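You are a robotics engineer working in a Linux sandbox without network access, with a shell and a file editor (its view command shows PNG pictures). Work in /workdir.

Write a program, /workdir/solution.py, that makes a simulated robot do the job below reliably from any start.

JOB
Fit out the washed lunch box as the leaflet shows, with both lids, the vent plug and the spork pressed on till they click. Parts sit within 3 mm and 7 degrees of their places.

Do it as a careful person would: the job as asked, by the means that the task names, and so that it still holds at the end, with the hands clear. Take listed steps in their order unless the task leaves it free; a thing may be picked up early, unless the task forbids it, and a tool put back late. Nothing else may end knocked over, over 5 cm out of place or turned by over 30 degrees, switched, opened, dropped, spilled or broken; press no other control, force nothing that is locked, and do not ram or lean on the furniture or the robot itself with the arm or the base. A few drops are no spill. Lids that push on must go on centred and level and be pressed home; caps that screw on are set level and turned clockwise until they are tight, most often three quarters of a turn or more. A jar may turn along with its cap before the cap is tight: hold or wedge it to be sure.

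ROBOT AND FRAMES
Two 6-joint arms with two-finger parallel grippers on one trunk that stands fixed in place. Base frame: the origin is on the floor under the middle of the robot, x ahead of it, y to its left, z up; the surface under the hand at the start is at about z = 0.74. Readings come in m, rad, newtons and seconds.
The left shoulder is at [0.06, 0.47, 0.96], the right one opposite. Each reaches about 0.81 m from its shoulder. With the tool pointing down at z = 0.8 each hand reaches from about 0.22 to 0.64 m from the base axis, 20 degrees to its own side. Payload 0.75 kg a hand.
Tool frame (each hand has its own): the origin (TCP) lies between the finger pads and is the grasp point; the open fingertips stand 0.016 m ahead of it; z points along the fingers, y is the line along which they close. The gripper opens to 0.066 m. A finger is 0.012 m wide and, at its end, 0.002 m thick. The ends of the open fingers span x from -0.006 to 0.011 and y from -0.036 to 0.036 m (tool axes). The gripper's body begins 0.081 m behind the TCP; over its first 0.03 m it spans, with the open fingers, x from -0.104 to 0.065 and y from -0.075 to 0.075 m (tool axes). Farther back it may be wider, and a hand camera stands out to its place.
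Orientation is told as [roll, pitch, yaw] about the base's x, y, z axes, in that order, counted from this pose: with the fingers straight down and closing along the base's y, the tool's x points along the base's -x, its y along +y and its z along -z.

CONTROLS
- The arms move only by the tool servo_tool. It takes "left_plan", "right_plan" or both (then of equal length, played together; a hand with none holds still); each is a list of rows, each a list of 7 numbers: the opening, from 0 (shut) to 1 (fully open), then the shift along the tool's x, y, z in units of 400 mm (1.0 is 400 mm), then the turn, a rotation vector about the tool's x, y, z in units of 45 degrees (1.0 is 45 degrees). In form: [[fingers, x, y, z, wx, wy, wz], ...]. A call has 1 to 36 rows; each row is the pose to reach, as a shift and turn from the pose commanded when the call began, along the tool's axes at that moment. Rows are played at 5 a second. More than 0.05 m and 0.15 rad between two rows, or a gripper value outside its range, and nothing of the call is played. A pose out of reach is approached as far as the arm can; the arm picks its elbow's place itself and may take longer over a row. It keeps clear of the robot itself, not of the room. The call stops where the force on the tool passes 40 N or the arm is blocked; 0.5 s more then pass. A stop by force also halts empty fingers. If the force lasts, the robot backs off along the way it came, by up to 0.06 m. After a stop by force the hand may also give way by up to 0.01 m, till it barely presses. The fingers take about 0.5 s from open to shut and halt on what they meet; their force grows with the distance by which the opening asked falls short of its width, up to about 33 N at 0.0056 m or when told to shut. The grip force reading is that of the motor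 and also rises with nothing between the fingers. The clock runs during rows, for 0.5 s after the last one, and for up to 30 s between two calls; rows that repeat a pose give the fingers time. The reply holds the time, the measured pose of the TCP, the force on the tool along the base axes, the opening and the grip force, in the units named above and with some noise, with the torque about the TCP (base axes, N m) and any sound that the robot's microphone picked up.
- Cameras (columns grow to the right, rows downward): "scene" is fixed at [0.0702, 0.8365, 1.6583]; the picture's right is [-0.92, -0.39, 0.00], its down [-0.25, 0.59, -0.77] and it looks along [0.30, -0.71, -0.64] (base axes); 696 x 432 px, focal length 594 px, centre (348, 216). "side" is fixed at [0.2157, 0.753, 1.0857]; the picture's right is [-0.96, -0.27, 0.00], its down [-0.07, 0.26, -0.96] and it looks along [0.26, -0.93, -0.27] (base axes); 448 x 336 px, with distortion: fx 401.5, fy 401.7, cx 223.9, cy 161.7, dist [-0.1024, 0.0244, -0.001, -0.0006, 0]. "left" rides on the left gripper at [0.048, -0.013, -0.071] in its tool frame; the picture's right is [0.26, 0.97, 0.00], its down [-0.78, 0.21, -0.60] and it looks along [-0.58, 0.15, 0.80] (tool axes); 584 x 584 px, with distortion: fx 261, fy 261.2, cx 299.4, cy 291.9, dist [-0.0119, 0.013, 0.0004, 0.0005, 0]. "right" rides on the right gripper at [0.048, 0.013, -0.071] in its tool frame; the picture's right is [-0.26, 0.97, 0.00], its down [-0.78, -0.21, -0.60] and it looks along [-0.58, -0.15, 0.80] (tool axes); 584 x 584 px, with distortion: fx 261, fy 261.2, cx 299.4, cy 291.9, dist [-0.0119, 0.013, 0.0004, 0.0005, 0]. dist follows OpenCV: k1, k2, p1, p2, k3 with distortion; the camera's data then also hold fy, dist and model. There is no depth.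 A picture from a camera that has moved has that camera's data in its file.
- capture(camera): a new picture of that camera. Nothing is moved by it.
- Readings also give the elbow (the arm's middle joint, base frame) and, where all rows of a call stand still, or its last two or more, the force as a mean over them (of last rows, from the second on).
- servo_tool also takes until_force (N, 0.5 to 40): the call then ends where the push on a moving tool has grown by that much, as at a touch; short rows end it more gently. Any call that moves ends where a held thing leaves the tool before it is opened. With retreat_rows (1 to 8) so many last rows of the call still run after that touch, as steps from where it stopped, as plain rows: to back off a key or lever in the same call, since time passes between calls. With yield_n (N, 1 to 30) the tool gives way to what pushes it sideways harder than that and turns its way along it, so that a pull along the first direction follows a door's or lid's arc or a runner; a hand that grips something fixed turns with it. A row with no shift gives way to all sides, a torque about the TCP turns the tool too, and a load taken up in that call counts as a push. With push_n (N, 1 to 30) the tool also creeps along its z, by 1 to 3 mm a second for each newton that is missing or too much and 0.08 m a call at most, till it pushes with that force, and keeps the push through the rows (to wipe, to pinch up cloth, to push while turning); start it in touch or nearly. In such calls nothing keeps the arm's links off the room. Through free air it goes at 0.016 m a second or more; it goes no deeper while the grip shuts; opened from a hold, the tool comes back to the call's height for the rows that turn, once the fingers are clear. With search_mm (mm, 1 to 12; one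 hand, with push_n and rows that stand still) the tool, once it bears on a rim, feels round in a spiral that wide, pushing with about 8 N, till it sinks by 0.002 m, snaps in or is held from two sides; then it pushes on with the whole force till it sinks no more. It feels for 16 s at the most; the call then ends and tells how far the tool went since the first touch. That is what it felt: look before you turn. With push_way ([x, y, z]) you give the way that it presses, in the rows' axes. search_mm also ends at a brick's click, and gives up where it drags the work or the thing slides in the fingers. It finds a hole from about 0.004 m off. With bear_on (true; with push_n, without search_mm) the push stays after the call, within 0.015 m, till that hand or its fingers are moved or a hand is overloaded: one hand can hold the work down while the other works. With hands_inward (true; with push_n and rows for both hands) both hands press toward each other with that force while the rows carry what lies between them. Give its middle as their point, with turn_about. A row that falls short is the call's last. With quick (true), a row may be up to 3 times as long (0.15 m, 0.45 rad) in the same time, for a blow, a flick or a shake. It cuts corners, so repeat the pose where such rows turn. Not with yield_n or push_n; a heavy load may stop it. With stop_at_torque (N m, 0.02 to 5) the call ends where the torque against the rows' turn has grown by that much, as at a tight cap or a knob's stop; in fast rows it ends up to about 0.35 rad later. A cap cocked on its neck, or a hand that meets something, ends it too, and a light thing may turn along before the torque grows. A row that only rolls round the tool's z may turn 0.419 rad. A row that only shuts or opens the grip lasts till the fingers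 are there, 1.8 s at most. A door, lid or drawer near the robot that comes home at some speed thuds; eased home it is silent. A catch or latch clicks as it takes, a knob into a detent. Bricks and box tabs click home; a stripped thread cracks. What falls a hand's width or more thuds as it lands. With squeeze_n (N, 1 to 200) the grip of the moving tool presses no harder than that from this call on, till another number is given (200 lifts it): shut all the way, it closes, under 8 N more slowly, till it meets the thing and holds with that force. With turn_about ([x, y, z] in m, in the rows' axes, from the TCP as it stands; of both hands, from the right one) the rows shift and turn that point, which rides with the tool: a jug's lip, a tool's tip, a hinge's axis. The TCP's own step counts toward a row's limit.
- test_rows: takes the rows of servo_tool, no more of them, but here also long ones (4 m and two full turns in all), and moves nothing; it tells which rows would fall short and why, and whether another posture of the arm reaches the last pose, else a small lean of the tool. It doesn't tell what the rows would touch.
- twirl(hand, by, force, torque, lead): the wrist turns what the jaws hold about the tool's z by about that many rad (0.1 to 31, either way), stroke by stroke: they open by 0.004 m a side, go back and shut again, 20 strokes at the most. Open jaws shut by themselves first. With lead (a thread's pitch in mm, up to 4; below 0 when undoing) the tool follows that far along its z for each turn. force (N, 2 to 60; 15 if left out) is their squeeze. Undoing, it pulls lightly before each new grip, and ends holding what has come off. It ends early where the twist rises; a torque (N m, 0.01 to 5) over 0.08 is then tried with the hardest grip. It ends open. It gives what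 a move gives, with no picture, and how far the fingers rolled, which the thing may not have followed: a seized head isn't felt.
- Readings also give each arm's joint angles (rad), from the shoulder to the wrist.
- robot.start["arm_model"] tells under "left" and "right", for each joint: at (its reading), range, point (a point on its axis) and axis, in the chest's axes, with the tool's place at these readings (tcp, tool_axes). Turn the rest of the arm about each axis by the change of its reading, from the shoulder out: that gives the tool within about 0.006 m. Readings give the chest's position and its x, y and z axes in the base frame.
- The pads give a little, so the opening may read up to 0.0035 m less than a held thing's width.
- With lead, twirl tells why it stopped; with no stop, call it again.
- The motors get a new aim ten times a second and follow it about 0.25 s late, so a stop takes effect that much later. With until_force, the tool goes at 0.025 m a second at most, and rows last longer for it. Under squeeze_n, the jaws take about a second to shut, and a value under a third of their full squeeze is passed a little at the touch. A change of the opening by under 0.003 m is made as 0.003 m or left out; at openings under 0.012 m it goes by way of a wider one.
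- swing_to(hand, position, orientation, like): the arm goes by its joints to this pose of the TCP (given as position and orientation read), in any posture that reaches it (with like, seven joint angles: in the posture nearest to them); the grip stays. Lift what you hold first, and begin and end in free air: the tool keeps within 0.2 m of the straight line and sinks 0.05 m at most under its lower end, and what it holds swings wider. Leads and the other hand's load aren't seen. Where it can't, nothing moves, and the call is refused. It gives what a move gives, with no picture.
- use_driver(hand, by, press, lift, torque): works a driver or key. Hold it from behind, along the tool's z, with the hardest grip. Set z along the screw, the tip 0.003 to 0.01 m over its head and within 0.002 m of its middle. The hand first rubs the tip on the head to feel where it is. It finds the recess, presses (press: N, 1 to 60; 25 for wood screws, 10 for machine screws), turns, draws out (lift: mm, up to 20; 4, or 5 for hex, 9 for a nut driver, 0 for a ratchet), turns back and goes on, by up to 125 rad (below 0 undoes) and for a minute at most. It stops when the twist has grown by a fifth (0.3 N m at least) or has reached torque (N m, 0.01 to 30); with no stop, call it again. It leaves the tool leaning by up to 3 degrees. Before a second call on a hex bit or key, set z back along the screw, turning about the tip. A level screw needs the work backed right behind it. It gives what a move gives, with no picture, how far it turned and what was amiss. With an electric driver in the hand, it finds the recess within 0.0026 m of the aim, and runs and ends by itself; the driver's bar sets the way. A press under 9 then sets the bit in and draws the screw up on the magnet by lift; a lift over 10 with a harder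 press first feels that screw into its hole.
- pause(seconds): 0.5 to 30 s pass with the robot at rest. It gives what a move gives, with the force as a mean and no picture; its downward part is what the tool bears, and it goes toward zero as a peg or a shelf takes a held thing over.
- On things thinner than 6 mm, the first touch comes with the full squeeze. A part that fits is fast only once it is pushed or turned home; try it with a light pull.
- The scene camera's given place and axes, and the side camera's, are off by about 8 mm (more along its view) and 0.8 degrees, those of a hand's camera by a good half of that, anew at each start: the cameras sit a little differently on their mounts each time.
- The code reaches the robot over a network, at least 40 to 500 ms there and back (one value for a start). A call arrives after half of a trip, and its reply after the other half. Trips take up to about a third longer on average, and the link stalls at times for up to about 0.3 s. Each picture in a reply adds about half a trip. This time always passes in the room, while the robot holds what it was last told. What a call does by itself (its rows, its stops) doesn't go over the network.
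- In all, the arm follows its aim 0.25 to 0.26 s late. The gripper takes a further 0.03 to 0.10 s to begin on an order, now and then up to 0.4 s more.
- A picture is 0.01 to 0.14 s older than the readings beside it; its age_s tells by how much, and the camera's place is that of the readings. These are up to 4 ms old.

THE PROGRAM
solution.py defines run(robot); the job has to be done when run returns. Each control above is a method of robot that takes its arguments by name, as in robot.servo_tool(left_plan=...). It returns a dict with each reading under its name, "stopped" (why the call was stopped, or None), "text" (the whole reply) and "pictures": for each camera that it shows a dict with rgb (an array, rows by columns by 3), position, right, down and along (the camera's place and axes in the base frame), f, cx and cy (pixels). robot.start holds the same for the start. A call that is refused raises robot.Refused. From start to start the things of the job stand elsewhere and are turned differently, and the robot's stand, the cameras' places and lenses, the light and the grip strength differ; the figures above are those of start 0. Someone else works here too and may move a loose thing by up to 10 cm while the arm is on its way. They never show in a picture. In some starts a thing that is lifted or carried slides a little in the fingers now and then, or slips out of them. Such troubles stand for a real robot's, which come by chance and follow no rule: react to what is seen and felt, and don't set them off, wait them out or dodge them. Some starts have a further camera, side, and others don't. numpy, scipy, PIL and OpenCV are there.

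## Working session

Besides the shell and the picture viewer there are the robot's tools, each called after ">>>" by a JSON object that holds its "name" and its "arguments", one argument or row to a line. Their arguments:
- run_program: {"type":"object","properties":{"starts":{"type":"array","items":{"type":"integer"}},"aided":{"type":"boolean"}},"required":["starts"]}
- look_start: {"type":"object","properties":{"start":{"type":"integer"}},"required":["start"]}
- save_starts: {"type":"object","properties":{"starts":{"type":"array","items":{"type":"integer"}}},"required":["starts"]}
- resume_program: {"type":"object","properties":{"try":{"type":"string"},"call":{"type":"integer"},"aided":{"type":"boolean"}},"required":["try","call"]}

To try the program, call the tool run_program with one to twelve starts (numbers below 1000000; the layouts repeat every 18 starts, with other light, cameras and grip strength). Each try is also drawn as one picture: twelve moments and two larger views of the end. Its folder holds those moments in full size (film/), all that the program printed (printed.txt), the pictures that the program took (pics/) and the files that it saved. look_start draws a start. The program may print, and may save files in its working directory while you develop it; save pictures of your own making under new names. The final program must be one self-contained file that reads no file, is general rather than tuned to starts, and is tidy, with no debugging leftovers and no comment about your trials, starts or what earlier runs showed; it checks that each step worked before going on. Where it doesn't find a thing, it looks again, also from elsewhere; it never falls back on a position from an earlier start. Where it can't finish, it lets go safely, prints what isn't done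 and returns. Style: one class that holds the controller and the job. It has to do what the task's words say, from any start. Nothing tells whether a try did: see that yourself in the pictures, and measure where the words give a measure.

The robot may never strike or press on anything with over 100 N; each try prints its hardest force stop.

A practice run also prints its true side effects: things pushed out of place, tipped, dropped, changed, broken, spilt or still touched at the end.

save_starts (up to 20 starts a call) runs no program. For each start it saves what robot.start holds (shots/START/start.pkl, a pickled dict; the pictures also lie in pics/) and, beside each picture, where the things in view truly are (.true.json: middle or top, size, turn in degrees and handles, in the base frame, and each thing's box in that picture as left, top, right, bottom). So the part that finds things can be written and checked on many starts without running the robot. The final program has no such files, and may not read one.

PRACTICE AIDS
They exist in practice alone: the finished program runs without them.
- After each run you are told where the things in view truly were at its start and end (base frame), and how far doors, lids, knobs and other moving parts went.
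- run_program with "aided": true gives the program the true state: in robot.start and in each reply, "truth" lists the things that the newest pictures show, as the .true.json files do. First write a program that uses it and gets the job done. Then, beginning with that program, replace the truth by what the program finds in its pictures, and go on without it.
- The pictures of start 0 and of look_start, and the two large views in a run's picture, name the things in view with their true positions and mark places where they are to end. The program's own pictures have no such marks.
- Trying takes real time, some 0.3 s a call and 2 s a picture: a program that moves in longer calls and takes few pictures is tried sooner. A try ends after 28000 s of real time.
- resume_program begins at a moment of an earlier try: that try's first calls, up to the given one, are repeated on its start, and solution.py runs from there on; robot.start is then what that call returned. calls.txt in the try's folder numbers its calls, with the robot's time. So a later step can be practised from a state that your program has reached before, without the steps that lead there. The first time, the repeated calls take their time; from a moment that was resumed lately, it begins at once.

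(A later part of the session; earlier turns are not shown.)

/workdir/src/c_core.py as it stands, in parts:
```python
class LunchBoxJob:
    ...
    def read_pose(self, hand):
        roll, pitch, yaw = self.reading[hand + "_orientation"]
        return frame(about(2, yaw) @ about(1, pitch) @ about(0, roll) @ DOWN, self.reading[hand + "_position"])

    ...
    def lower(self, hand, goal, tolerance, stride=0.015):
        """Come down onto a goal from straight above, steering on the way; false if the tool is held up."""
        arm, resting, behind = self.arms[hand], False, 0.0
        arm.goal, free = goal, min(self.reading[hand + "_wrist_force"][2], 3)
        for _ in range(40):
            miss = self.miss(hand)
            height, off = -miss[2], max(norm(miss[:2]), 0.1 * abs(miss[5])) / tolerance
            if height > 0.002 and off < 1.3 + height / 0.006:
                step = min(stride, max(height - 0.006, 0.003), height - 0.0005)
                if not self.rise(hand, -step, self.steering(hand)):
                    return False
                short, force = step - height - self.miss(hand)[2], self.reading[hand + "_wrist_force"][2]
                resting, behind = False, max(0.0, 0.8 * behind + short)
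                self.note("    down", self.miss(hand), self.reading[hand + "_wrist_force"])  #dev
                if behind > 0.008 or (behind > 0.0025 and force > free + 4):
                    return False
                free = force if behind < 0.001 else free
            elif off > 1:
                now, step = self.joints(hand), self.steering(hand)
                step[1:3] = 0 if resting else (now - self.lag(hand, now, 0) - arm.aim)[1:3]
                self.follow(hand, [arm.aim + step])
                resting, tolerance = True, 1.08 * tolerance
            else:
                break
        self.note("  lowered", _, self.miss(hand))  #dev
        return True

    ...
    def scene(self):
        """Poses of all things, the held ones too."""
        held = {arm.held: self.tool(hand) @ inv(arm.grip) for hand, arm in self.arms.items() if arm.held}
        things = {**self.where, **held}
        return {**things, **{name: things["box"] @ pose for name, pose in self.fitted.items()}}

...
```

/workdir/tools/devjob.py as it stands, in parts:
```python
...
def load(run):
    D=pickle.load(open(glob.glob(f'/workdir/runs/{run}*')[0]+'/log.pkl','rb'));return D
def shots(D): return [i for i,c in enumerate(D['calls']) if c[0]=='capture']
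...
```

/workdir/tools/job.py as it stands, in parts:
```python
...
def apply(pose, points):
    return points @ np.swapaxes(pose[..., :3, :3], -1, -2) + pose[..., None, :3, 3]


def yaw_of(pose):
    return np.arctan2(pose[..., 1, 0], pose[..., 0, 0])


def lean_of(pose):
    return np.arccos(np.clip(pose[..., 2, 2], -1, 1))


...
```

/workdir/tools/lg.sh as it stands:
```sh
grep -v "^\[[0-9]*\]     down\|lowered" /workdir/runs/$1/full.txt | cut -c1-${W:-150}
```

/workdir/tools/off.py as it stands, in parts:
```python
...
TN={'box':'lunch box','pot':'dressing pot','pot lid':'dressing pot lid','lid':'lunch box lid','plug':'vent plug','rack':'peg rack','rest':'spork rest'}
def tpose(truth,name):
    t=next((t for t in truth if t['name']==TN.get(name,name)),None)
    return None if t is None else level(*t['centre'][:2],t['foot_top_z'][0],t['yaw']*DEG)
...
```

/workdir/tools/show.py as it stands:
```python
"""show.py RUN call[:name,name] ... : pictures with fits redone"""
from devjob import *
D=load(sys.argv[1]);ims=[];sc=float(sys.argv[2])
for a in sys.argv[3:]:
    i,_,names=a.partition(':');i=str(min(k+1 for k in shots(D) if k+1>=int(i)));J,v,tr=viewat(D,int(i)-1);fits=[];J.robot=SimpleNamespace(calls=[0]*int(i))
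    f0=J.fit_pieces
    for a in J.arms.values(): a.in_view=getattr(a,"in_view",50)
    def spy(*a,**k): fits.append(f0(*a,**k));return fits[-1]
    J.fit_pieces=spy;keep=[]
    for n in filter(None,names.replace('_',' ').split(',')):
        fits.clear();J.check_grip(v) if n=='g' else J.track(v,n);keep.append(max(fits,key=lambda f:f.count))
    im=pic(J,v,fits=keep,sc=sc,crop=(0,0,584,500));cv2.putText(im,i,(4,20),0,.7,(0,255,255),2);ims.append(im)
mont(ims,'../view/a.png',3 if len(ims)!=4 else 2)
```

View /workdir/view/a.png

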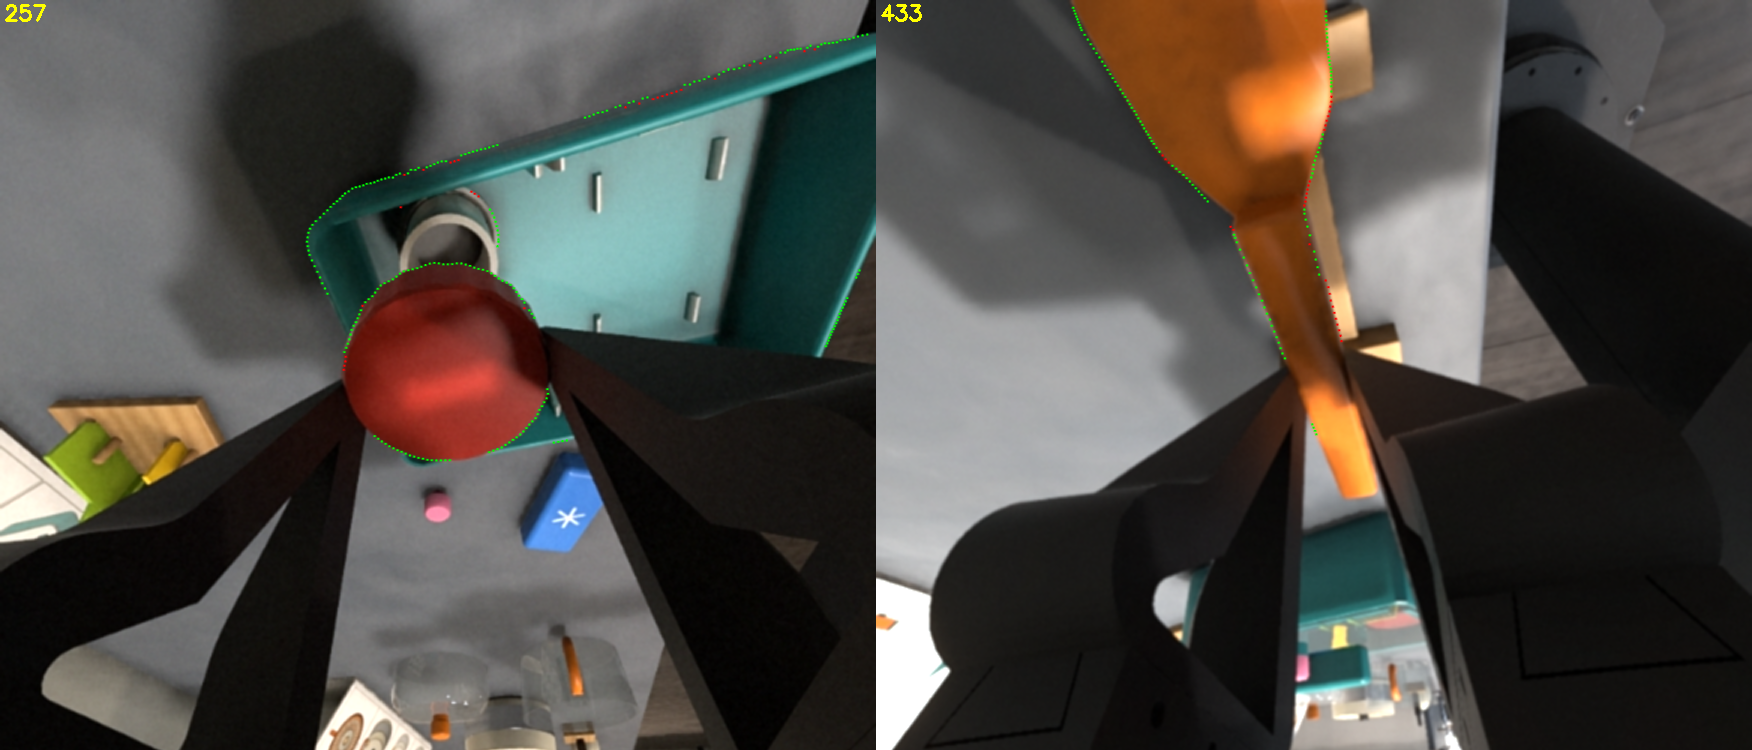

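>>> {"name": "run_program", "arguments": {
  "starts": [0,1,2,8,5,6],
  "aided": true
}}

```text
start 0: the program ran to its end; ended at 937 s after 554 calls; force stops 0; side effects: none; picture: runs/021_start0/film.png
truly, at the start (base frame, m): lunch box middle [0.516, -0.016, 0.77], turned 173.0 degrees; dressing pot middle [0.368, 0.209, 0.76], turned 2.0 degrees; long divider middle [0.586, 0.152, 0.774], turned -70.0 degrees; short divider middle [0.547, 0.138, 0.774], turned -70.0 degrees; ice pack middle [0.449, 0.242, 0.751], turned -24.0 degrees; dressing pot lid middle [0.331, 0.022, 0.746], turned 104.0 degrees; lunch box lid middle [0.523, -0.385, 0.757], turned 26.0 degrees; vent plug middle [0.507, -0.121, 0.75], turned -131.0 degrees; spork middle [0.313, -0.211, 0.757], turned -102.0 degrees; spork rest middle [0.314, -0.206, 0.746], turned -102.0 degrees; peg rack middle [0.568, 0.145, 0.755], turned -70.0 degrees
truly, at the end (base frame, m): lunch box middle [0.332, 0.022, 0.77], turned 90.0 degrees; dressing pot middle [0.361, 0.07, 0.764], turned 34.0 degrees; long divider middle [0.332, 0.032, 0.768], turned 180.0 degrees; short divider middle [0.332, 0.071, 0.768], turned -91.0 degrees; ice pack middle [0.332, -0.021, 0.755], turned 90.0 degrees; dressing pot lid middle [0.361, 0.07, 0.782], turned 157.0 degrees; lunch box lid middle [0.332, 0.022, 0.811], turned 90.0 degrees; spork middle [0.368, 0.021, 0.81], turned 90.0 degrees; spork rest middle [0.314, -0.206, 0.746], turned -102.0 degrees
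The lunch box is fitted out.

start 1: the program ran to its end; ended at 1317 s after 1000 calls; force stops 0; side effects: lunch long is still touched; picture: runs/021_start1/film.png
truly, at the start (base frame, m): lunch box middle [0.531, -0.097, 0.77], turned -76.0 degrees; dressing pot middle [0.363, -0.132, 0.76], turned -135.0 degrees; long divider middle [0.57, 0.095, 0.774], turned -105.0 degrees; short divider middle [0.53, 0.105, 0.774], turned -105.0 degrees; ice pack middle [0.355, -0.043, 0.751], turned 121.0 degrees; dressing pot lid middle [0.527, 0.257, 0.746], turned 102.0 degrees; lunch box lid middle [0.518, -0.295, 0.757], turned -6.0 degrees; vent plug middle [0.454, 0.041, 0.75], turned -40.0 degrees; spork middle [0.344, -0.299, 0.757], turned -59.0 degrees; spork rest middle [0.341, -0.295, 0.746], turned -59.0 degrees; peg rack middle [0.551, 0.1, 0.755], turned -105.0 degrees; leaflet middle [0.764, -0.143, 0.873], turned -88.0 degrees
truly, at the end (base frame, m): lunch box middle [0.339, -0.002, 0.77], turned 84.0 degrees; dressing pot middle [0.372, 0.044, 0.764], turned -8.0 degrees; long divider middle [0.358, 0.466, 1.005], turned -179.0 degrees; short divider middle [0.505, 0.112, 0.774], turned -83.0 degrees; ice pack middle [0.358, 0.198, 0.751], turned 90.0 degrees; dressing pot lid middle [0.372, 0.044, 0.782], turned 113.0 degrees; lunch box lid middle [0.518, -0.295, 0.757], turned -6.0 degrees; vent plug middle [0.454, 0.041, 0.75], turned -40.0 degrees; spork middle [0.344, -0.299, 0.757], turned -59.0 degrees; juice jug middle [0.37, 0.506, 0.774], turned -90.0 degrees; dust cover middle [0.545, 0.525, 0.778], turned -90.0 degrees; spork rest middle [0.341, -0.295, 0.746], turned -59.0 degrees
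Setback: the long divider does not go into its place
Setback: the long divider does not go into its place
Setback: the long divider does not go into its place
Setback: the long divider does not go into its place
Setback: the long divider does not go into its place
Given up, too many setbacks. Not done: long divider, short divider, ice pack, lid, plug, spork

start 2: the program ran to its end; ended at 680 s after 515 calls; force stops 0; side effects: none; picture: runs/021_start2/film.png
truly, at the start (base frame, m): lunch box middle [0.607, -0.106, 0.77], turned -121.0 degrees; dressing pot middle [0.376, -0.021, 0.76], turned -137.0 degrees; long divider middle [0.631, 0.086, 0.774], turned -87.0 degrees; short divider middle [0.59, 0.084, 0.774], turned -87.0 degrees; ice pack middle [0.574, 0.25, 0.751], turned -72.0 degrees; dressing pot lid middle [0.398, -0.104, 0.746], turned -46.0 degrees; lunch box lid middle [0.582, -0.369, 0.757], turned -178.0 degrees; vent plug middle [0.406, 0.086, 0.75], turned 156.0 degrees; spork middle [0.427, -0.27, 0.757], turned -71.0 degrees; spork rest middle [0.425, -0.265, 0.746], turned -71.0 degrees
truly, at the end (base frame, m): lunch box middle [0.417, -0.016, 0.77], turned -165.0 degrees; dressing pot middle [0.361, 0.001, 0.764], turned -162.0 degrees; long divider middle [0.406, -0.018, 0.768], turned -75.0 degrees; short divider middle [0.368, -0.029, 0.768], turned 15.0 degrees; ice pack middle [0.458, -0.005, 0.755], turned -165.0 degrees; dressing pot lid middle [0.361, 0.001, 0.782], turned 7.0 degrees; lunch box lid middle [0.408, -0.43, 0.757], turned -178.0 degrees; vent plug middle [0.406, 0.086, 0.75], turned 156.0 degrees; spork middle [0.427, -0.27, 0.757], turned -71.0 degrees; juice jug middle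 [0.42, 0.557, 0.774], turned -90.0 degrees; dust cover middle [0.595, 0.575, 0.778], turned -90.0 degrees; spork rest middle [0.425, -0.265, 0.746], turned -71.0 degrees; juicer motor base middle [0.53, 0.775, 0.779], turned -90.0 degrees
Setback: the box is not where it was
Setback: the box is not where it was
Setback: the box is not where it was
Setback: the box is not where it was
Setback: the lid slipped out of the fingers
Given up, too many setbacks. Not done: lid, plug, spork

start 8: the program ran to its end; ended at 799 s after 534 calls; force stops 0; side effects: lunch box is still touched; lunch lid is still touched; picture: runs/021_start8/film.png
truly, at the start (base frame, m): lunch box middle [0.497, -0.088, 0.77], turned -91.0 degrees; dressing pot middle [0.547, 0.231, 0.76], turned -55.0 degrees; long divider middle [0.627, 0.089, 0.774], turned -101.0 degrees; short divider middle [0.586, 0.097, 0.774], turned -101.0 degrees; ice pack middle [0.36, 0.187, 0.751], turned 155.0 degrees; dressing pot lid middle [0.356, -0.1, 0.746], turned -95.0 degrees; lunch box lid middle [0.568, -0.355, 0.757], turned 84.0 degrees; vent plug middle [0.386, 0.026, 0.75], turned -163.0 degrees; spork middle [0.333, -0.221, 0.757], turned -104.0 degrees; spork rest middle [0.334, -0.216, 0.746], turned -104.0 degrees; peg rack middle [0.608, 0.093, 0.755], turned -101.0 degrees; leaflet middle [0.797, -0.041, 0.873], turned -95.0 degrees
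truly, at the end (base frame, m): lunch box middle [0.367, 0.416, 0.988], turned -179.0 degrees; dressing pot middle [0.317, 0.444, 0.983], turned -130.0 degrees; long divider middle [0.356, 0.416, 0.986], turned -89.0 degrees; short divider middle [0.317, 0.415, 0.985], turned 1.0 degrees; ice pack middle [0.408, 0.418, 0.973], turned -179.0 degrees; dressing pot lid middle [0.317, 0.444, 1.001], turned -93.0 degrees; lunch box lid middle [0.351, -0.469, 1.003], turned -180.0 degrees; vent plug middle [0.274, 0.222, 0.75], turned -156.0 degrees; spork middle [0.333, -0.221, 0.757], turned -104.0 degrees; juice jug middle [0.37, 0.507, 0.774], turned -90.0 degrees; dust cover middle [0.545, 0.525, 0.778], turned -90.0 degrees; spork rest middle [0.334, -0.216, 0.746], turned -104.0 degrees; juicer motor base middle [0.48, 0.725, 0.779], turned -90.0 degrees
Setback: the box is not where it was
Setback: the fingers do not get down beside the box
Setback: the fingers do not get down beside the box
Setback: the fingers do not get down beside the box
Setback: the fingers did not close on the box
Given up, too many setbacks. Not done: lid, plug, spork

start 5: the program ran to its end; ended at 866 s after 613 calls; force stops 0; side effects: none; picture: runs/021_start5/film.png
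truly, at the start (base frame, m): lunch box middle [0.506, -0.043, 0.77], turned -94.0 degrees; dressing pot middle [0.424, 0.132, 0.76], turned 146.0 degrees; long divider middle [0.531, 0.154, 0.774], turned -89.0 degrees; short divider middle [0.49, 0.154, 0.774], turned -89.0 degrees; ice pack middle [0.521, 0.329, 0.751], turned -55.0 degrees; dressing pot lid middle [0.355, -0.103, 0.746], turned 53.0 degrees; lunch box lid middle [0.503, -0.267, 0.757], turned -102.0 degrees; vent plug middle [0.406, 0.023, 0.75], turned -69.0 degrees; spork middle [0.363, -0.227, 0.757], turned -72.0 degrees; peg rack middle [0.512, 0.154, 0.755], turned -89.0 degrees; spork rest middle [0.361, -0.222, 0.746], turned -72.0 degrees; leaflet middle [0.728, -0.001, 0.873], turned -96.0 degrees; juice jug middle [0.37, 0.556, 0.774], turned -90.0 degrees
truly, at the end (base frame, m): lunch box middle [0.366, 0.028, 0.77], turned 1.0 degrees; dressing pot middle [0.416, -0.001, 0.764], turned 114.0 degrees; long divider middle [0.377, 0.027, 0.768], turned 91.0 degrees; short divider middle [0.415, 0.028, 0.768], turned 1.0 degrees; ice pack middle [0.324, 0.026, 0.755], turned -179.0 degrees; dressing pot lid middle [0.416, -0.001, 0.782], turned 69.0 degrees; lunch box lid middle [0.366, 0.028, 0.811], turned 1.0 degrees; vent plug middle [0.365, 0.064, 0.814], turned -97.0 degrees; spork middle [0.366, -0.008, 0.81], turned 1.0 degrees; juice jug middle [0.37, 0.556, 0.774], turned -90.0 degrees; dust cover middle [0.545, 0.575, 0.778], turned -90.0 degrees; spork rest middle [0.361, -0.222, 0.746], turned -72.0 degrees; peg rack middle [0.516, 0.154, 0.755], turned -90.0 degrees
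Setback: the long divider slipped out of the fingers
Setback: the lid does not line up with its place
The lunch box is fitted out.

start 6: the program ran to its end; ended at 229 s after 127 calls; force stops 0; side effects: lunch pot lid on the floor; picture: runs/021_start6/film.png
truly, at the start (base frame, m): lunch box middle [0.543, -0.138, 0.77], turned -93.0 degrees; dressing pot middle [0.378, -0.136, 0.76], turned -16.0 degrees; long divider middle [0.471, 0.063, 0.774], turned -77.0 degrees; short divider middle [0.431, 0.054, 0.774], turned -77.0 degrees; ice pack middle [0.499, 0.191, 0.751], turned -76.0 degrees; dressing pot lid middle [0.34, 0.125, 0.746], turned 79.0 degrees; lunch box lid middle [0.503, -0.37, 0.757], turned -64.0 degrees; vent plug middle [0.278, -0.292, 0.75], turned -103.0 degrees; spork middle [0.364, -0.382, 0.757], turned -94.0 degrees; peg rack middle [0.452, 0.058, 0.755], turned -77.0 degrees; spork rest middle [0.364, -0.377, 0.746], turned -94.0 degrees
truly, at the end (base frame, m): lunch box middle [0.543, -0.138, 0.77], turned -93.0 degrees; dressing pot middle [0.378, -0.136, 0.76], turned -16.0 degrees; long divider middle [0.471, 0.063, 0.774], turned -77.0 degrees; short divider middle [0.431, 0.054, 0.774], turned -77.0 degrees; ice pack middle [0.499, 0.191, 0.751], turned -76.0 degrees; dressing pot lid middle [-1.414, 0.561, 0.023], turned -102.0 degrees; lunch box lid middle [0.503, -0.37, 0.757], turned -64.0 degrees; vent plug middle [0.278, -0.292, 0.75], turned -103.0 degrees; spork middle [0.364, -0.382, 0.757], turned -94.0 degrees; juice jug middle [0.37, 0.456, 0.774], turned -90.0 degrees; spork rest middle [0.364, -0.377, 0.746], turned -94.0 degrees; dust cover middle [0.545, 0.475, 0.778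], turned -90.0 degrees; juicer motor base middle [0.48, 0.675, 0.779], turned -90.0 degrees; spindle holder middle [0.365, 0.83, 0.75], turned -90.0 degrees
Setback: the pot lid does not lie as expected
Setback: the pot lid is not to be found
Given up, the pot lid is not to be found. Not done: pot, pot lid, long divider, short divider, ice pack, lid, plug, spork
```

```bash
cd /workdir; sh tools/lg.sh 021_start6 | cut -c1-170; echo; sh tools/lg.sh 021_start1 | sed -n '/MARK pot lid/,$p' | head -60
```

```text
  box [-0.  0.  0.] yaw 0.0;  pot [-1.7  2.4  0.1] yaw 0.0;  pot lid [ 2.2  0.7 -0.1] yaw 0.0;  long divider [-0.3  2.2  0.1] yaw -0.4;  short divider
MARK survey 50
[53] track pot lid 95 0.98 [ 0.1 -0.3  0.3 -0.  -0.  -0.3] [0.1 0.1 0.6 0.3 0.3 0.9] 0.1 
[57] track pot lid 0 0.0 [-0.   0.  -0.2  0.   0.   0. ] [1.5 1.5 0.7 0.3 0.3 1. ] 0.0 
Setback: the pot lid does not lie as expected
[58] heard: thud
[63] track box 294 0.91 [-0.1 -0.1  0.1  0.   0.1 -0.1] [0.1 0.1 0.2 0.2 0.2 0.1] -0.54 
[66] track pot lid 0 0.0 [-0.   0.  -0.2  0.   0.   0. ] [1.5 1.5 0.7 0.3 0.3 1. ] 0.0 
Setback: the pot lid is not to be found
Given up, the pot lid is not to be found. Not done: pot, pot lid, long divider, short divider, ice pack, lid, plug, spork

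MARK pot lid 255
[257] track long divider 148 0.9 [ 4.5  0.8  0.1  0.3 -0.1  0.4] [0.1 0.1 0.4 0.2 0.2 0.1] -0.2 
[257] flip [(148, 0.89), (133, 0.82)]
[257] ===== long divider left 1.32 15.0
[261] track long divider 168 0.91 [-0.1  0.9 -0.2 -0.1 -0.2 -0.1] [0.2 0.1 0.3 0.2 0.3 0.1] -0.11 
[261] flip [(166, 0.9), (154, 0.82)]
[270] closed 8.1 [ 1.5 -0.  -2.5] -0.19 33.7
[272] grip long divider 110 0.93 [ 1.1  0.3 -0.1  0.5  0.  -0.3] 0.01 
[274]   other 88 0.75 [-0.1  0.  -0.1  0.2  0.7 -0. ]
[274] grip long divider 90 0.76 [ 0.   0.  -0.1  0.   0.2 -0. ] 0.08 
[274] track box 234 0.98 [-0.9 -0.   0.8  0.1 -0.3  0.2] [0.1 0.1 0.2 0.2 0.3 0.1] 0.11 
[279]   other 64 0.56 [-1.9  0.8  5.6  0.1 -0.2  0. ]
[279] grip long divider 74 0.62 [ 0.1  0.2 -0.1 -0.3  0.  -0.1] -0.33 
[279] track box 131 0.98 [ 0.1 -0.1  0.1  0.   0.1 -0. ] [0.1 0.2 0.2 0.2 0.2 0.1] 0.0 
[279] line up 64.0 [ 0.  -0.2 -1.1 -0.1 -0.2  0.1]
[284]   other 103 0.87 [ 0.3  0.7 -0.3 -1.6 -0.2 -0.7]
[284] grip long divider 75 0.62 [ 0.1  0.2 -0.  -0.2  0.  -0.1] -0.26 SLID
[284] track box 100 0.98 [-0.1 -0.   0.  -0.  -0.1  0. ] [0.1 0.2 0.2 0.2 0.2 0.1] -0.0 
[284] BLOCKED
[292]   other 98 0.82 [-0.  -0.  -2.5 -1.9 -0.3 -0.7]
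[292] grip long divider 96 0.79 [ 0.1  0.3  0.  -0.8 -0.1 -0.4] -1.13 
[292] track box 129 0.98 [-0.  -0.  -0.1  0.1  0.1  0. ] [0.1 0.2 0.2 0.2 0.2 0.1] -0.0 
[292] line up 64.0 [-0.   0.2 -1.9 -2.5 -0.4 -0.1]
[298] grip long divider 92 0.83 [-0.1 -0.1  0.1 -0.6 -0.1 -0.2] -0.54 
[298] track box 106 0.98 [ 0.2  0.1 -0.  -0.1 -0.  -0. ] [0.1 0.2 0.2 0.2 0.2 0.1] 0.01 
[300]   other 99 0.81 [-0.1 -0.4 -2.6 -0.9 -0.2 -0.2]
[300] grip long divider 93 0.76 [-0.1 -0.2 -0.1 -0.4  0.1 -0. ] -0.33 
[300] track box 120 0.98 [-0.2 -0.5  0.1  0.  -0.1 -0.1] [0.1 0.2 0.1 0.1 0.2 0.1] 0.11 
[309] sunk 41.38 [-0.   1.1 41.  -0.3 -0.3  0. ]
[309] BLOCKED
[314]   other 98 0.8 [-0.2 -0.   0.2 -0.4  0.  -0.3]
[314] grip long divider 94 0.77 [-0.2 -0.   0.  -0.2 -0.  -0.2] -0.07 
[314] track box 139 0.99 [-0.   0.2  0.1  0.   0.1 -0.2] [0.1 0.2 0.2 0.2 0.2 0.1] 0.02 
[314] line up 64.0 [-0.2 -0.1 -0.2 -0.6 -0.3 -0.7]
[320]   other 96 0.79 [-0.1 -0.  -0.  -0.3  0.  -0.1]
[320] grip long divider 97 0.78 [-0.  -0.  -0.  -0.2  0.  -0.1] 0.1 
[320] track box 110 0.96 [ 0.1 -0.1 -0.2 -0.1 -0.   0. ] [0.1 0.2 0.2 0.2 0.2 0.1] 0.03 
[322]   other 95 0.76 [ 0.  -0.   0.2 -0.2 -0.  -0.1]
[322] grip long divider 96 0.77 [ 0.  -0.   0.1 -0.1 -0.  -0. ] 0.12 
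[322] track box 131 0.98 [-0.2 -0.2  0.1  0.1 -0.2 -0. ] [0.1 0.2 0.1 0.1 0.2 0.1] 0.16 
[328] sunk 40.74 [ 0.4  0.7 40.7  0.2 -0.   0.1]
[328] BLOCKED
[333]   other 98 0.8 [-0.2 -0.2 -2.7 -0.  -0.2  0. ]
[333] grip long divider 98 0.8 [ 0.1  0.   0.1 -0.1 -0.   0. ] 0.2 
[333] track box 132 0.99 [-0.2 -0.1  0.1 -0.   0.2 -0.1] [0.1 0.2 0.2 0.2 0.2 0.1] 0.02 
[333] line up 64.0 [ 0.1 -0.7  0.7 -0.5 -0.4 -0.2]
[337]   other 98 0.78 [-0.   0.   0.1  0.   0.1 -0. ]
[337] grip long divider 97 0.78 [ 0.   0.   0.1  0.  -0.  -0. ] 0.19 
[337] track box 109 0.98 [-0.1 -0.2  0.  -0.  -0.  -0. ] [0.1 0.2 0.2 0.2 0.2 0.1] 0.05 
[339]   other 95 0.77 [ 1.5 -0.3 -2.8 -0.   0.1 -0. ]
[339] grip long divider 96 0.77 [-0.   0.  -0.  -0.   0.  -0.1] 0.22 
[339] track box 124 0.98 [-0.5  0.1 -0.3 -0.  -0.2  0. ] [0.1 0.2 0.2 0.1 0.2 0.1] 0.25 
[349] sunk 40.91 [-0.9  1.8 40.7  0.1 -0.2 -0.1]
[349] BLOCKED
[354]   other 96 0.76 [-0.1 -0.   0.1 -0.  -0.1 -0.2]
[354] grip long divider 95 0.77 [-0.1 -0.   0.1  0.  -0.1 -0.2] 0.29 
[354] track box 146 0.99 [ 0.1 -0.8  0.2  0.1  0.3 -0.1] [0.1 0.2 0.2 0.1 0.2 0.1] 0.01 
[354] line up 64.0 [ 1.3  0.2  1.2 -0.8 -0.1 -0.5]
[366]   other 96 0.78 [ 0.   0.  -0.2  0.1  0.   0. ]
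[366] grip long divider 95 0.77 [-0.   0.  -0.1 -0.   0.   0. ] 0.27 
```

View /workdir/runs/021_start6/film.png

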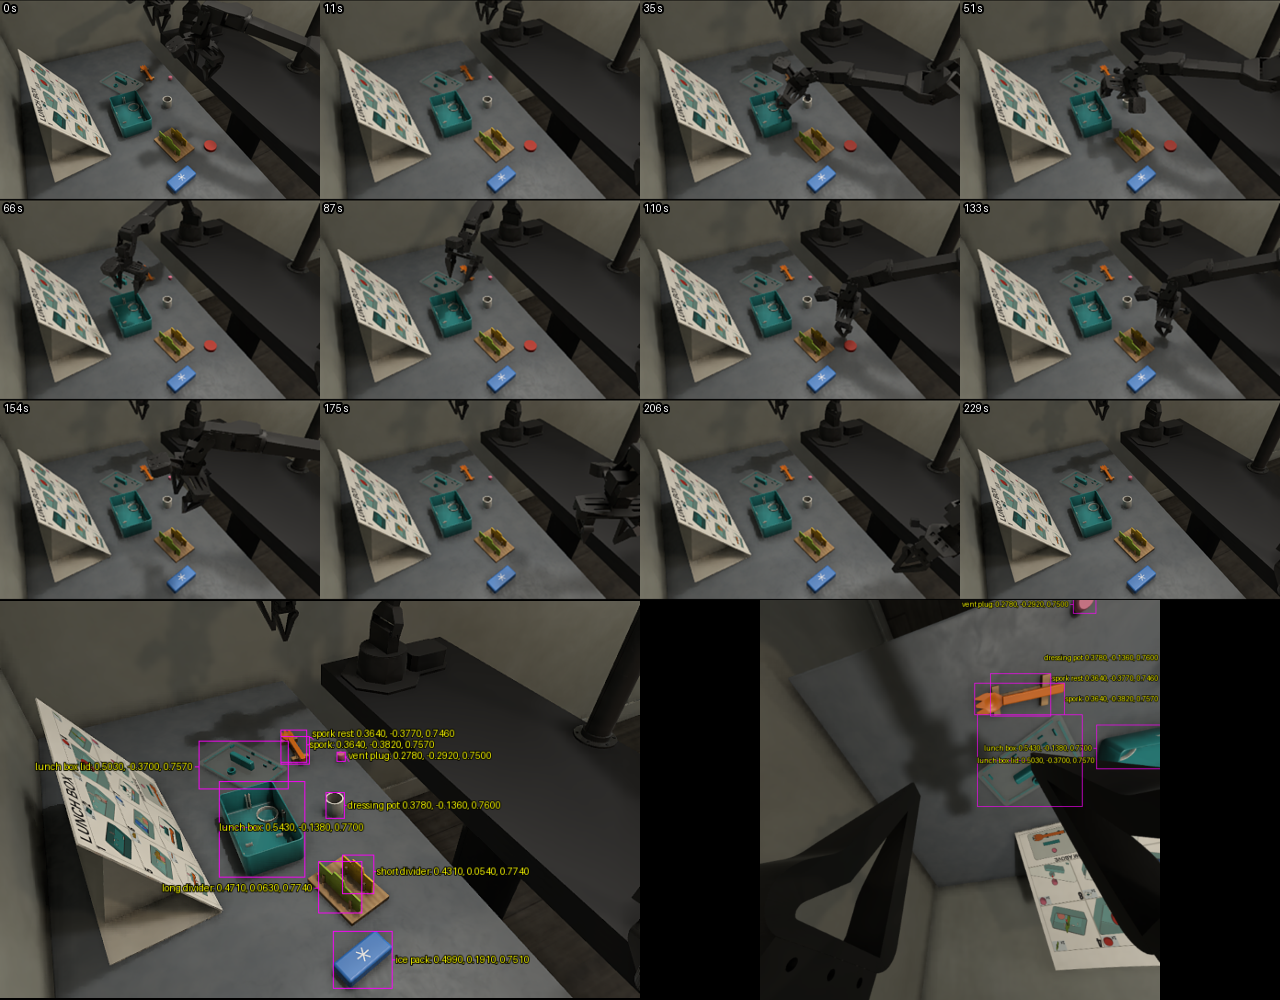

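```bash
cd /workdir/tools; cat > t19.py <<'E'
from devjob import *
D=load(sys.argv[1]);J=LunchBoxJob(SimpleNamespace(start=D['start']));name=TN.get(sys.argv[4],sys.argv[4])
for i in range(int(sys.argv[2])-1,int(sys.argv[3])):
    n,kw,rec,st=D['calls'][i]
    if n=='capture':
        print(i+1,n,kw,[(t['centre'],t['yaw'],t['tilt']) for t in rec['truth'] if t['name']==name]);continue
    h=next((k[:-5] for k in kw if k.endswith('_plan')),kw.get('hand','left'))
    print(i+1,n,h,len(kw.get(h+'_plan',[])),'t',rec['time'],rec[h+'_position'],rec[h+'_wrist_force'],rec[h+'_width'],rec['stopped'] or '',rec['text'][rec['text'].find('heard'):] if 'heard' in rec['text'] else '')
E
python3 t19.py 021_start6 50 60 'pot lid'; python3 show.py 021_start6 1.0 53 57 63
```

```text
50 pause left 0 t 102.5 [0.3511, 0.4764, 1.0195] [0.4, -0.6, -0.3] 0.0661  
51 servo_tool right 11 t 106.1 [0.3527, -0.4658, 1.0204] [3.2, -0.8, -0.9] 0.0661  
52 servo_tool left 15 t 109.7 [0.3621, 0.1067, 0.8343] [0.0, -0.6, 0.7] 0.0661  
53 capture {'camera': 'left'} [([0.34, 0.125, 0.746], 79.0, 0)]
54 servo_tool left 4 t 111.3 [0.3489, 0.1274, 0.8963] [1.3, -3.6, -0.3] 0.0661  
55 servo_tool left 2 t 112.3 [0.3489, 0.1274, 0.8964] [2.4, -3.5, -0.4] 0.0592  
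56 servo_tool left 5 t 113.9 [0.3488, 0.1275, 0.7843] [-0.1, 0.1, 0.8] 0.0592  
57 capture {'camera': 'left'} [([0.234, 0.16, 0.743], 65.0, 24)]
58 servo_tool left 2 t 115.2 [0.3471, 0.1288, 0.7818] [-1.3, 2.2, 1.6] 0.0661  heard: thud
59 servo_tool left 6 t 117.0 [0.3476, 0.1284, 0.8202] [0.4, -0.5, -2.2] 0.0661  
60 servo_tool right 2 t 118.0 [0.3514, -0.4659, 1.0203] [2.5, 0.6, -0.6] 0.0661  
```

View /workdir/view/a.png

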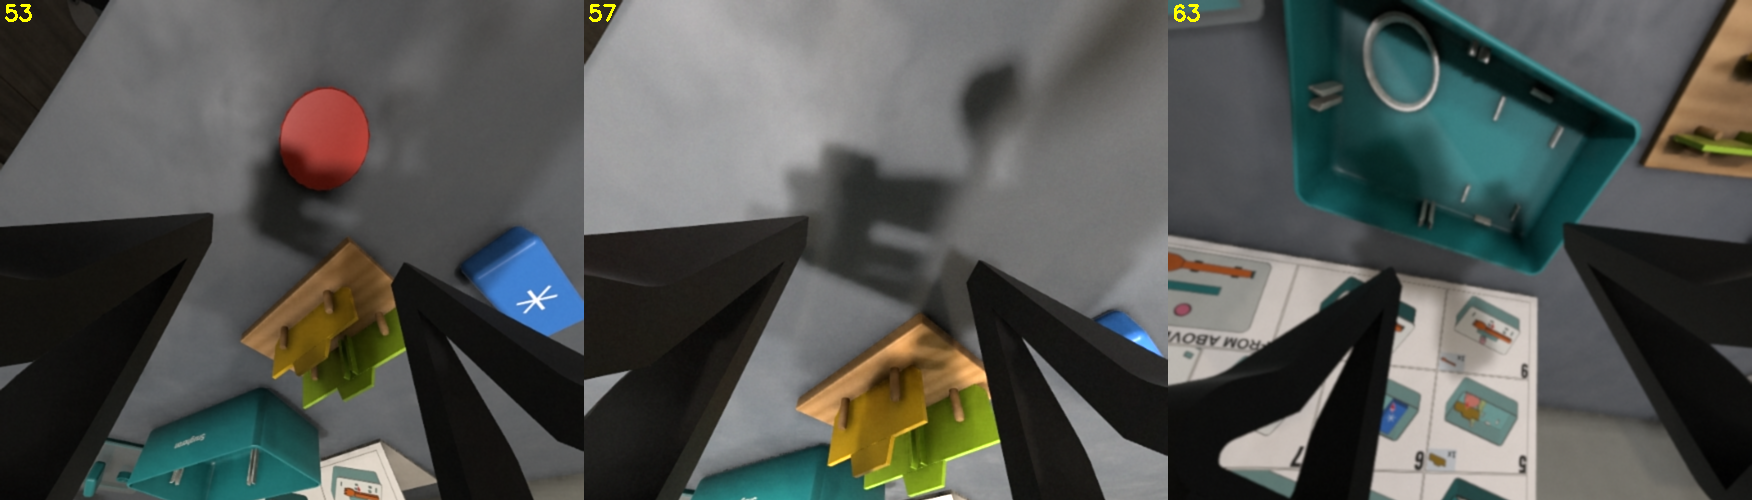

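```bash
cd /workdir/tools; cat > t20.py <<'E'
"""believed vs true pose of the held part in the box"""
from devjob import *
D=load(sys.argv[1]);a,b=int(sys.argv[2]),int(sys.argv[3]);S=shots(D)
for i in S:
    if not a<=i+1<=b: continue
    n,kw,rec,st=D['calls'][i];st=pickle.loads(st);h=kw['camera'];arm=st['arms'][h]
    if not arm.held: continue
    J=LunchBoxJob(SimpleNamespace(start=D['start']));vars(J).update(st);T={t['name']:t for t in rec['truth']}
    t=T.get(TN.get(arm.held,arm.held));B=tpose(rec['truth'],'box')
    if t is None or B is None: continue
    sol=SHAPES[arm.held].solids;mid=(sol[:,0].min(0)+sol[:,1].max(0))/2
    P=inv(J.where['box'])@J.scene()[arm.held]
    print(i+1,arm.held,'believed',apply(P,mid[None])[0]/MM,'yaw %.1f tilt %.1f'%(yaw_of(P)/DEG,lean_of(P)/DEG),'true',apply(inv(B),np.array([t['centre']]))[0]/MM,'yaw %.0f'%((t['yaw']-yaw_of(B)/DEG+180)%360-180),'tilt',t['tilt'],'box',B[:2,3]/MM,round(yaw_of(B)/DEG))
E
python3 t20.py 021_start1 270 400; python3 show.py 021_start1 1.0 272:g 274:g,box 279:g,box 284:g,box 300:g,box 322:g,box >/dev/null
```

```text
272 long divider believed [ 107.  -224.2   60.5] yaw -172.9 tilt 0.6 true [ 104.9 -225.2   60. ] yaw -172 tilt 1 box [319.  13.] 89
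274 long divider believed [  9.1  -0.8 122.3] yaw 90.0 tilt 0.3 true [ 10.   -0.8 120. ] yaw 90 tilt 1 box [319.  13.] 89
279 long divider believed [11.1  0.7 93.2] yaw 105.8 tilt 0.2 true [11.   0.2 92. ] yaw 106 tilt 0 box [319.  13.] 89
284 long divider believed [11.   0.9 79.3] yaw 105.9 tilt 0.4 true [11.   0.2 78. ] yaw 106 tilt 0 box [319.  13.] 89
292 long divider believed [ 9.3  0.4 93.8] yaw 106.0 tilt 1.5 true [ 8.   0.1 92. ] yaw 106 tilt 1 box [319.  13.] 89
298 long divider believed [ 9.9  0.6 81. ] yaw 105.8 tilt 2.5 true [ 8.  -0.9 80. ] yaw 106 tilt 1 box [319.  13.] 89
300 long divider believed [12.3 -1.  77.6] yaw 90.0 tilt 0.3 true [10.   0.2 76. ] yaw 90 tilt 4 box [320.  13.] 89
314 long divider believed [ 9.3  0.8 92.3] yaw 106.3 tilt 0.4 true [ 9.  -0.8 91. ] yaw 107 tilt 4 box [319.  12.] 89
320 long divider believed [ 8.7 -0.  80.3] yaw 105.9 tilt 0.8 true [ 8.  -0.9 79. ] yaw 106 tilt 4 box [319.  12.] 89
322 long divider believed [10.1 -1.  77.3] yaw 90.0 tilt 0.2 true [10.   0.2 76. ] yaw 90 tilt 5 box [320.  12.] 89
333 long divider believed [12.8  0.6 91.5] yaw 106.2 tilt 0.5 true [12.   0.2 90. ] yaw 106 tilt 5 box [320.  12.] 89
337 long divider believed [12.3  0.5 78.9] yaw 105.7 tilt 0.5 true [11.   0.2 77. ] yaw 106 tilt 5 box [320.  12.] 89
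339 long divider believed [12.4 -0.6 77.7] yaw 90.0 tilt 0.2 true [11.  -0.8 77. ] yaw 90 tilt 5 box [320.  12.] 89
354 long divider believed [10.9  2.9 91.1] yaw 106.2 tilt 0.5 true [ 8.9  3.2 90. ] yaw 106 tilt 5 box [321.  12.] 89
366 long divider believed [10.   2.2 80. ] yaw 105.9 tilt 1.0 true [ 8.   2.1 79. ] yaw 106 tilt 5 box [321.  12.] 89
368 long divider believed [11.   1.  77.7] yaw 90.4 tilt 0.3 true [10.   1.2 77. ] yaw 90 tilt 5 box [321.  12.] 89
382 long divider believed [10.2 -1.1 92.1] yaw 106.3 tilt 0.4 true [ 8.1 -2.9 91. ] yaw 106 tilt 5 box [319.  12.] 89
390 long divider believed [ 9.5 -1.3 80.1] yaw 106.0 tilt 0.8 true [ 8.  -1.9 79. ] yaw 105 tilt 5 box [319.  12.] 89
392 long divider believed [11.3 -1.5 77.5] yaw 90.1 tilt 0.2 true [10.  -0.7 77. ] yaw 91 tilt 5 box [320.  12.] 88
```

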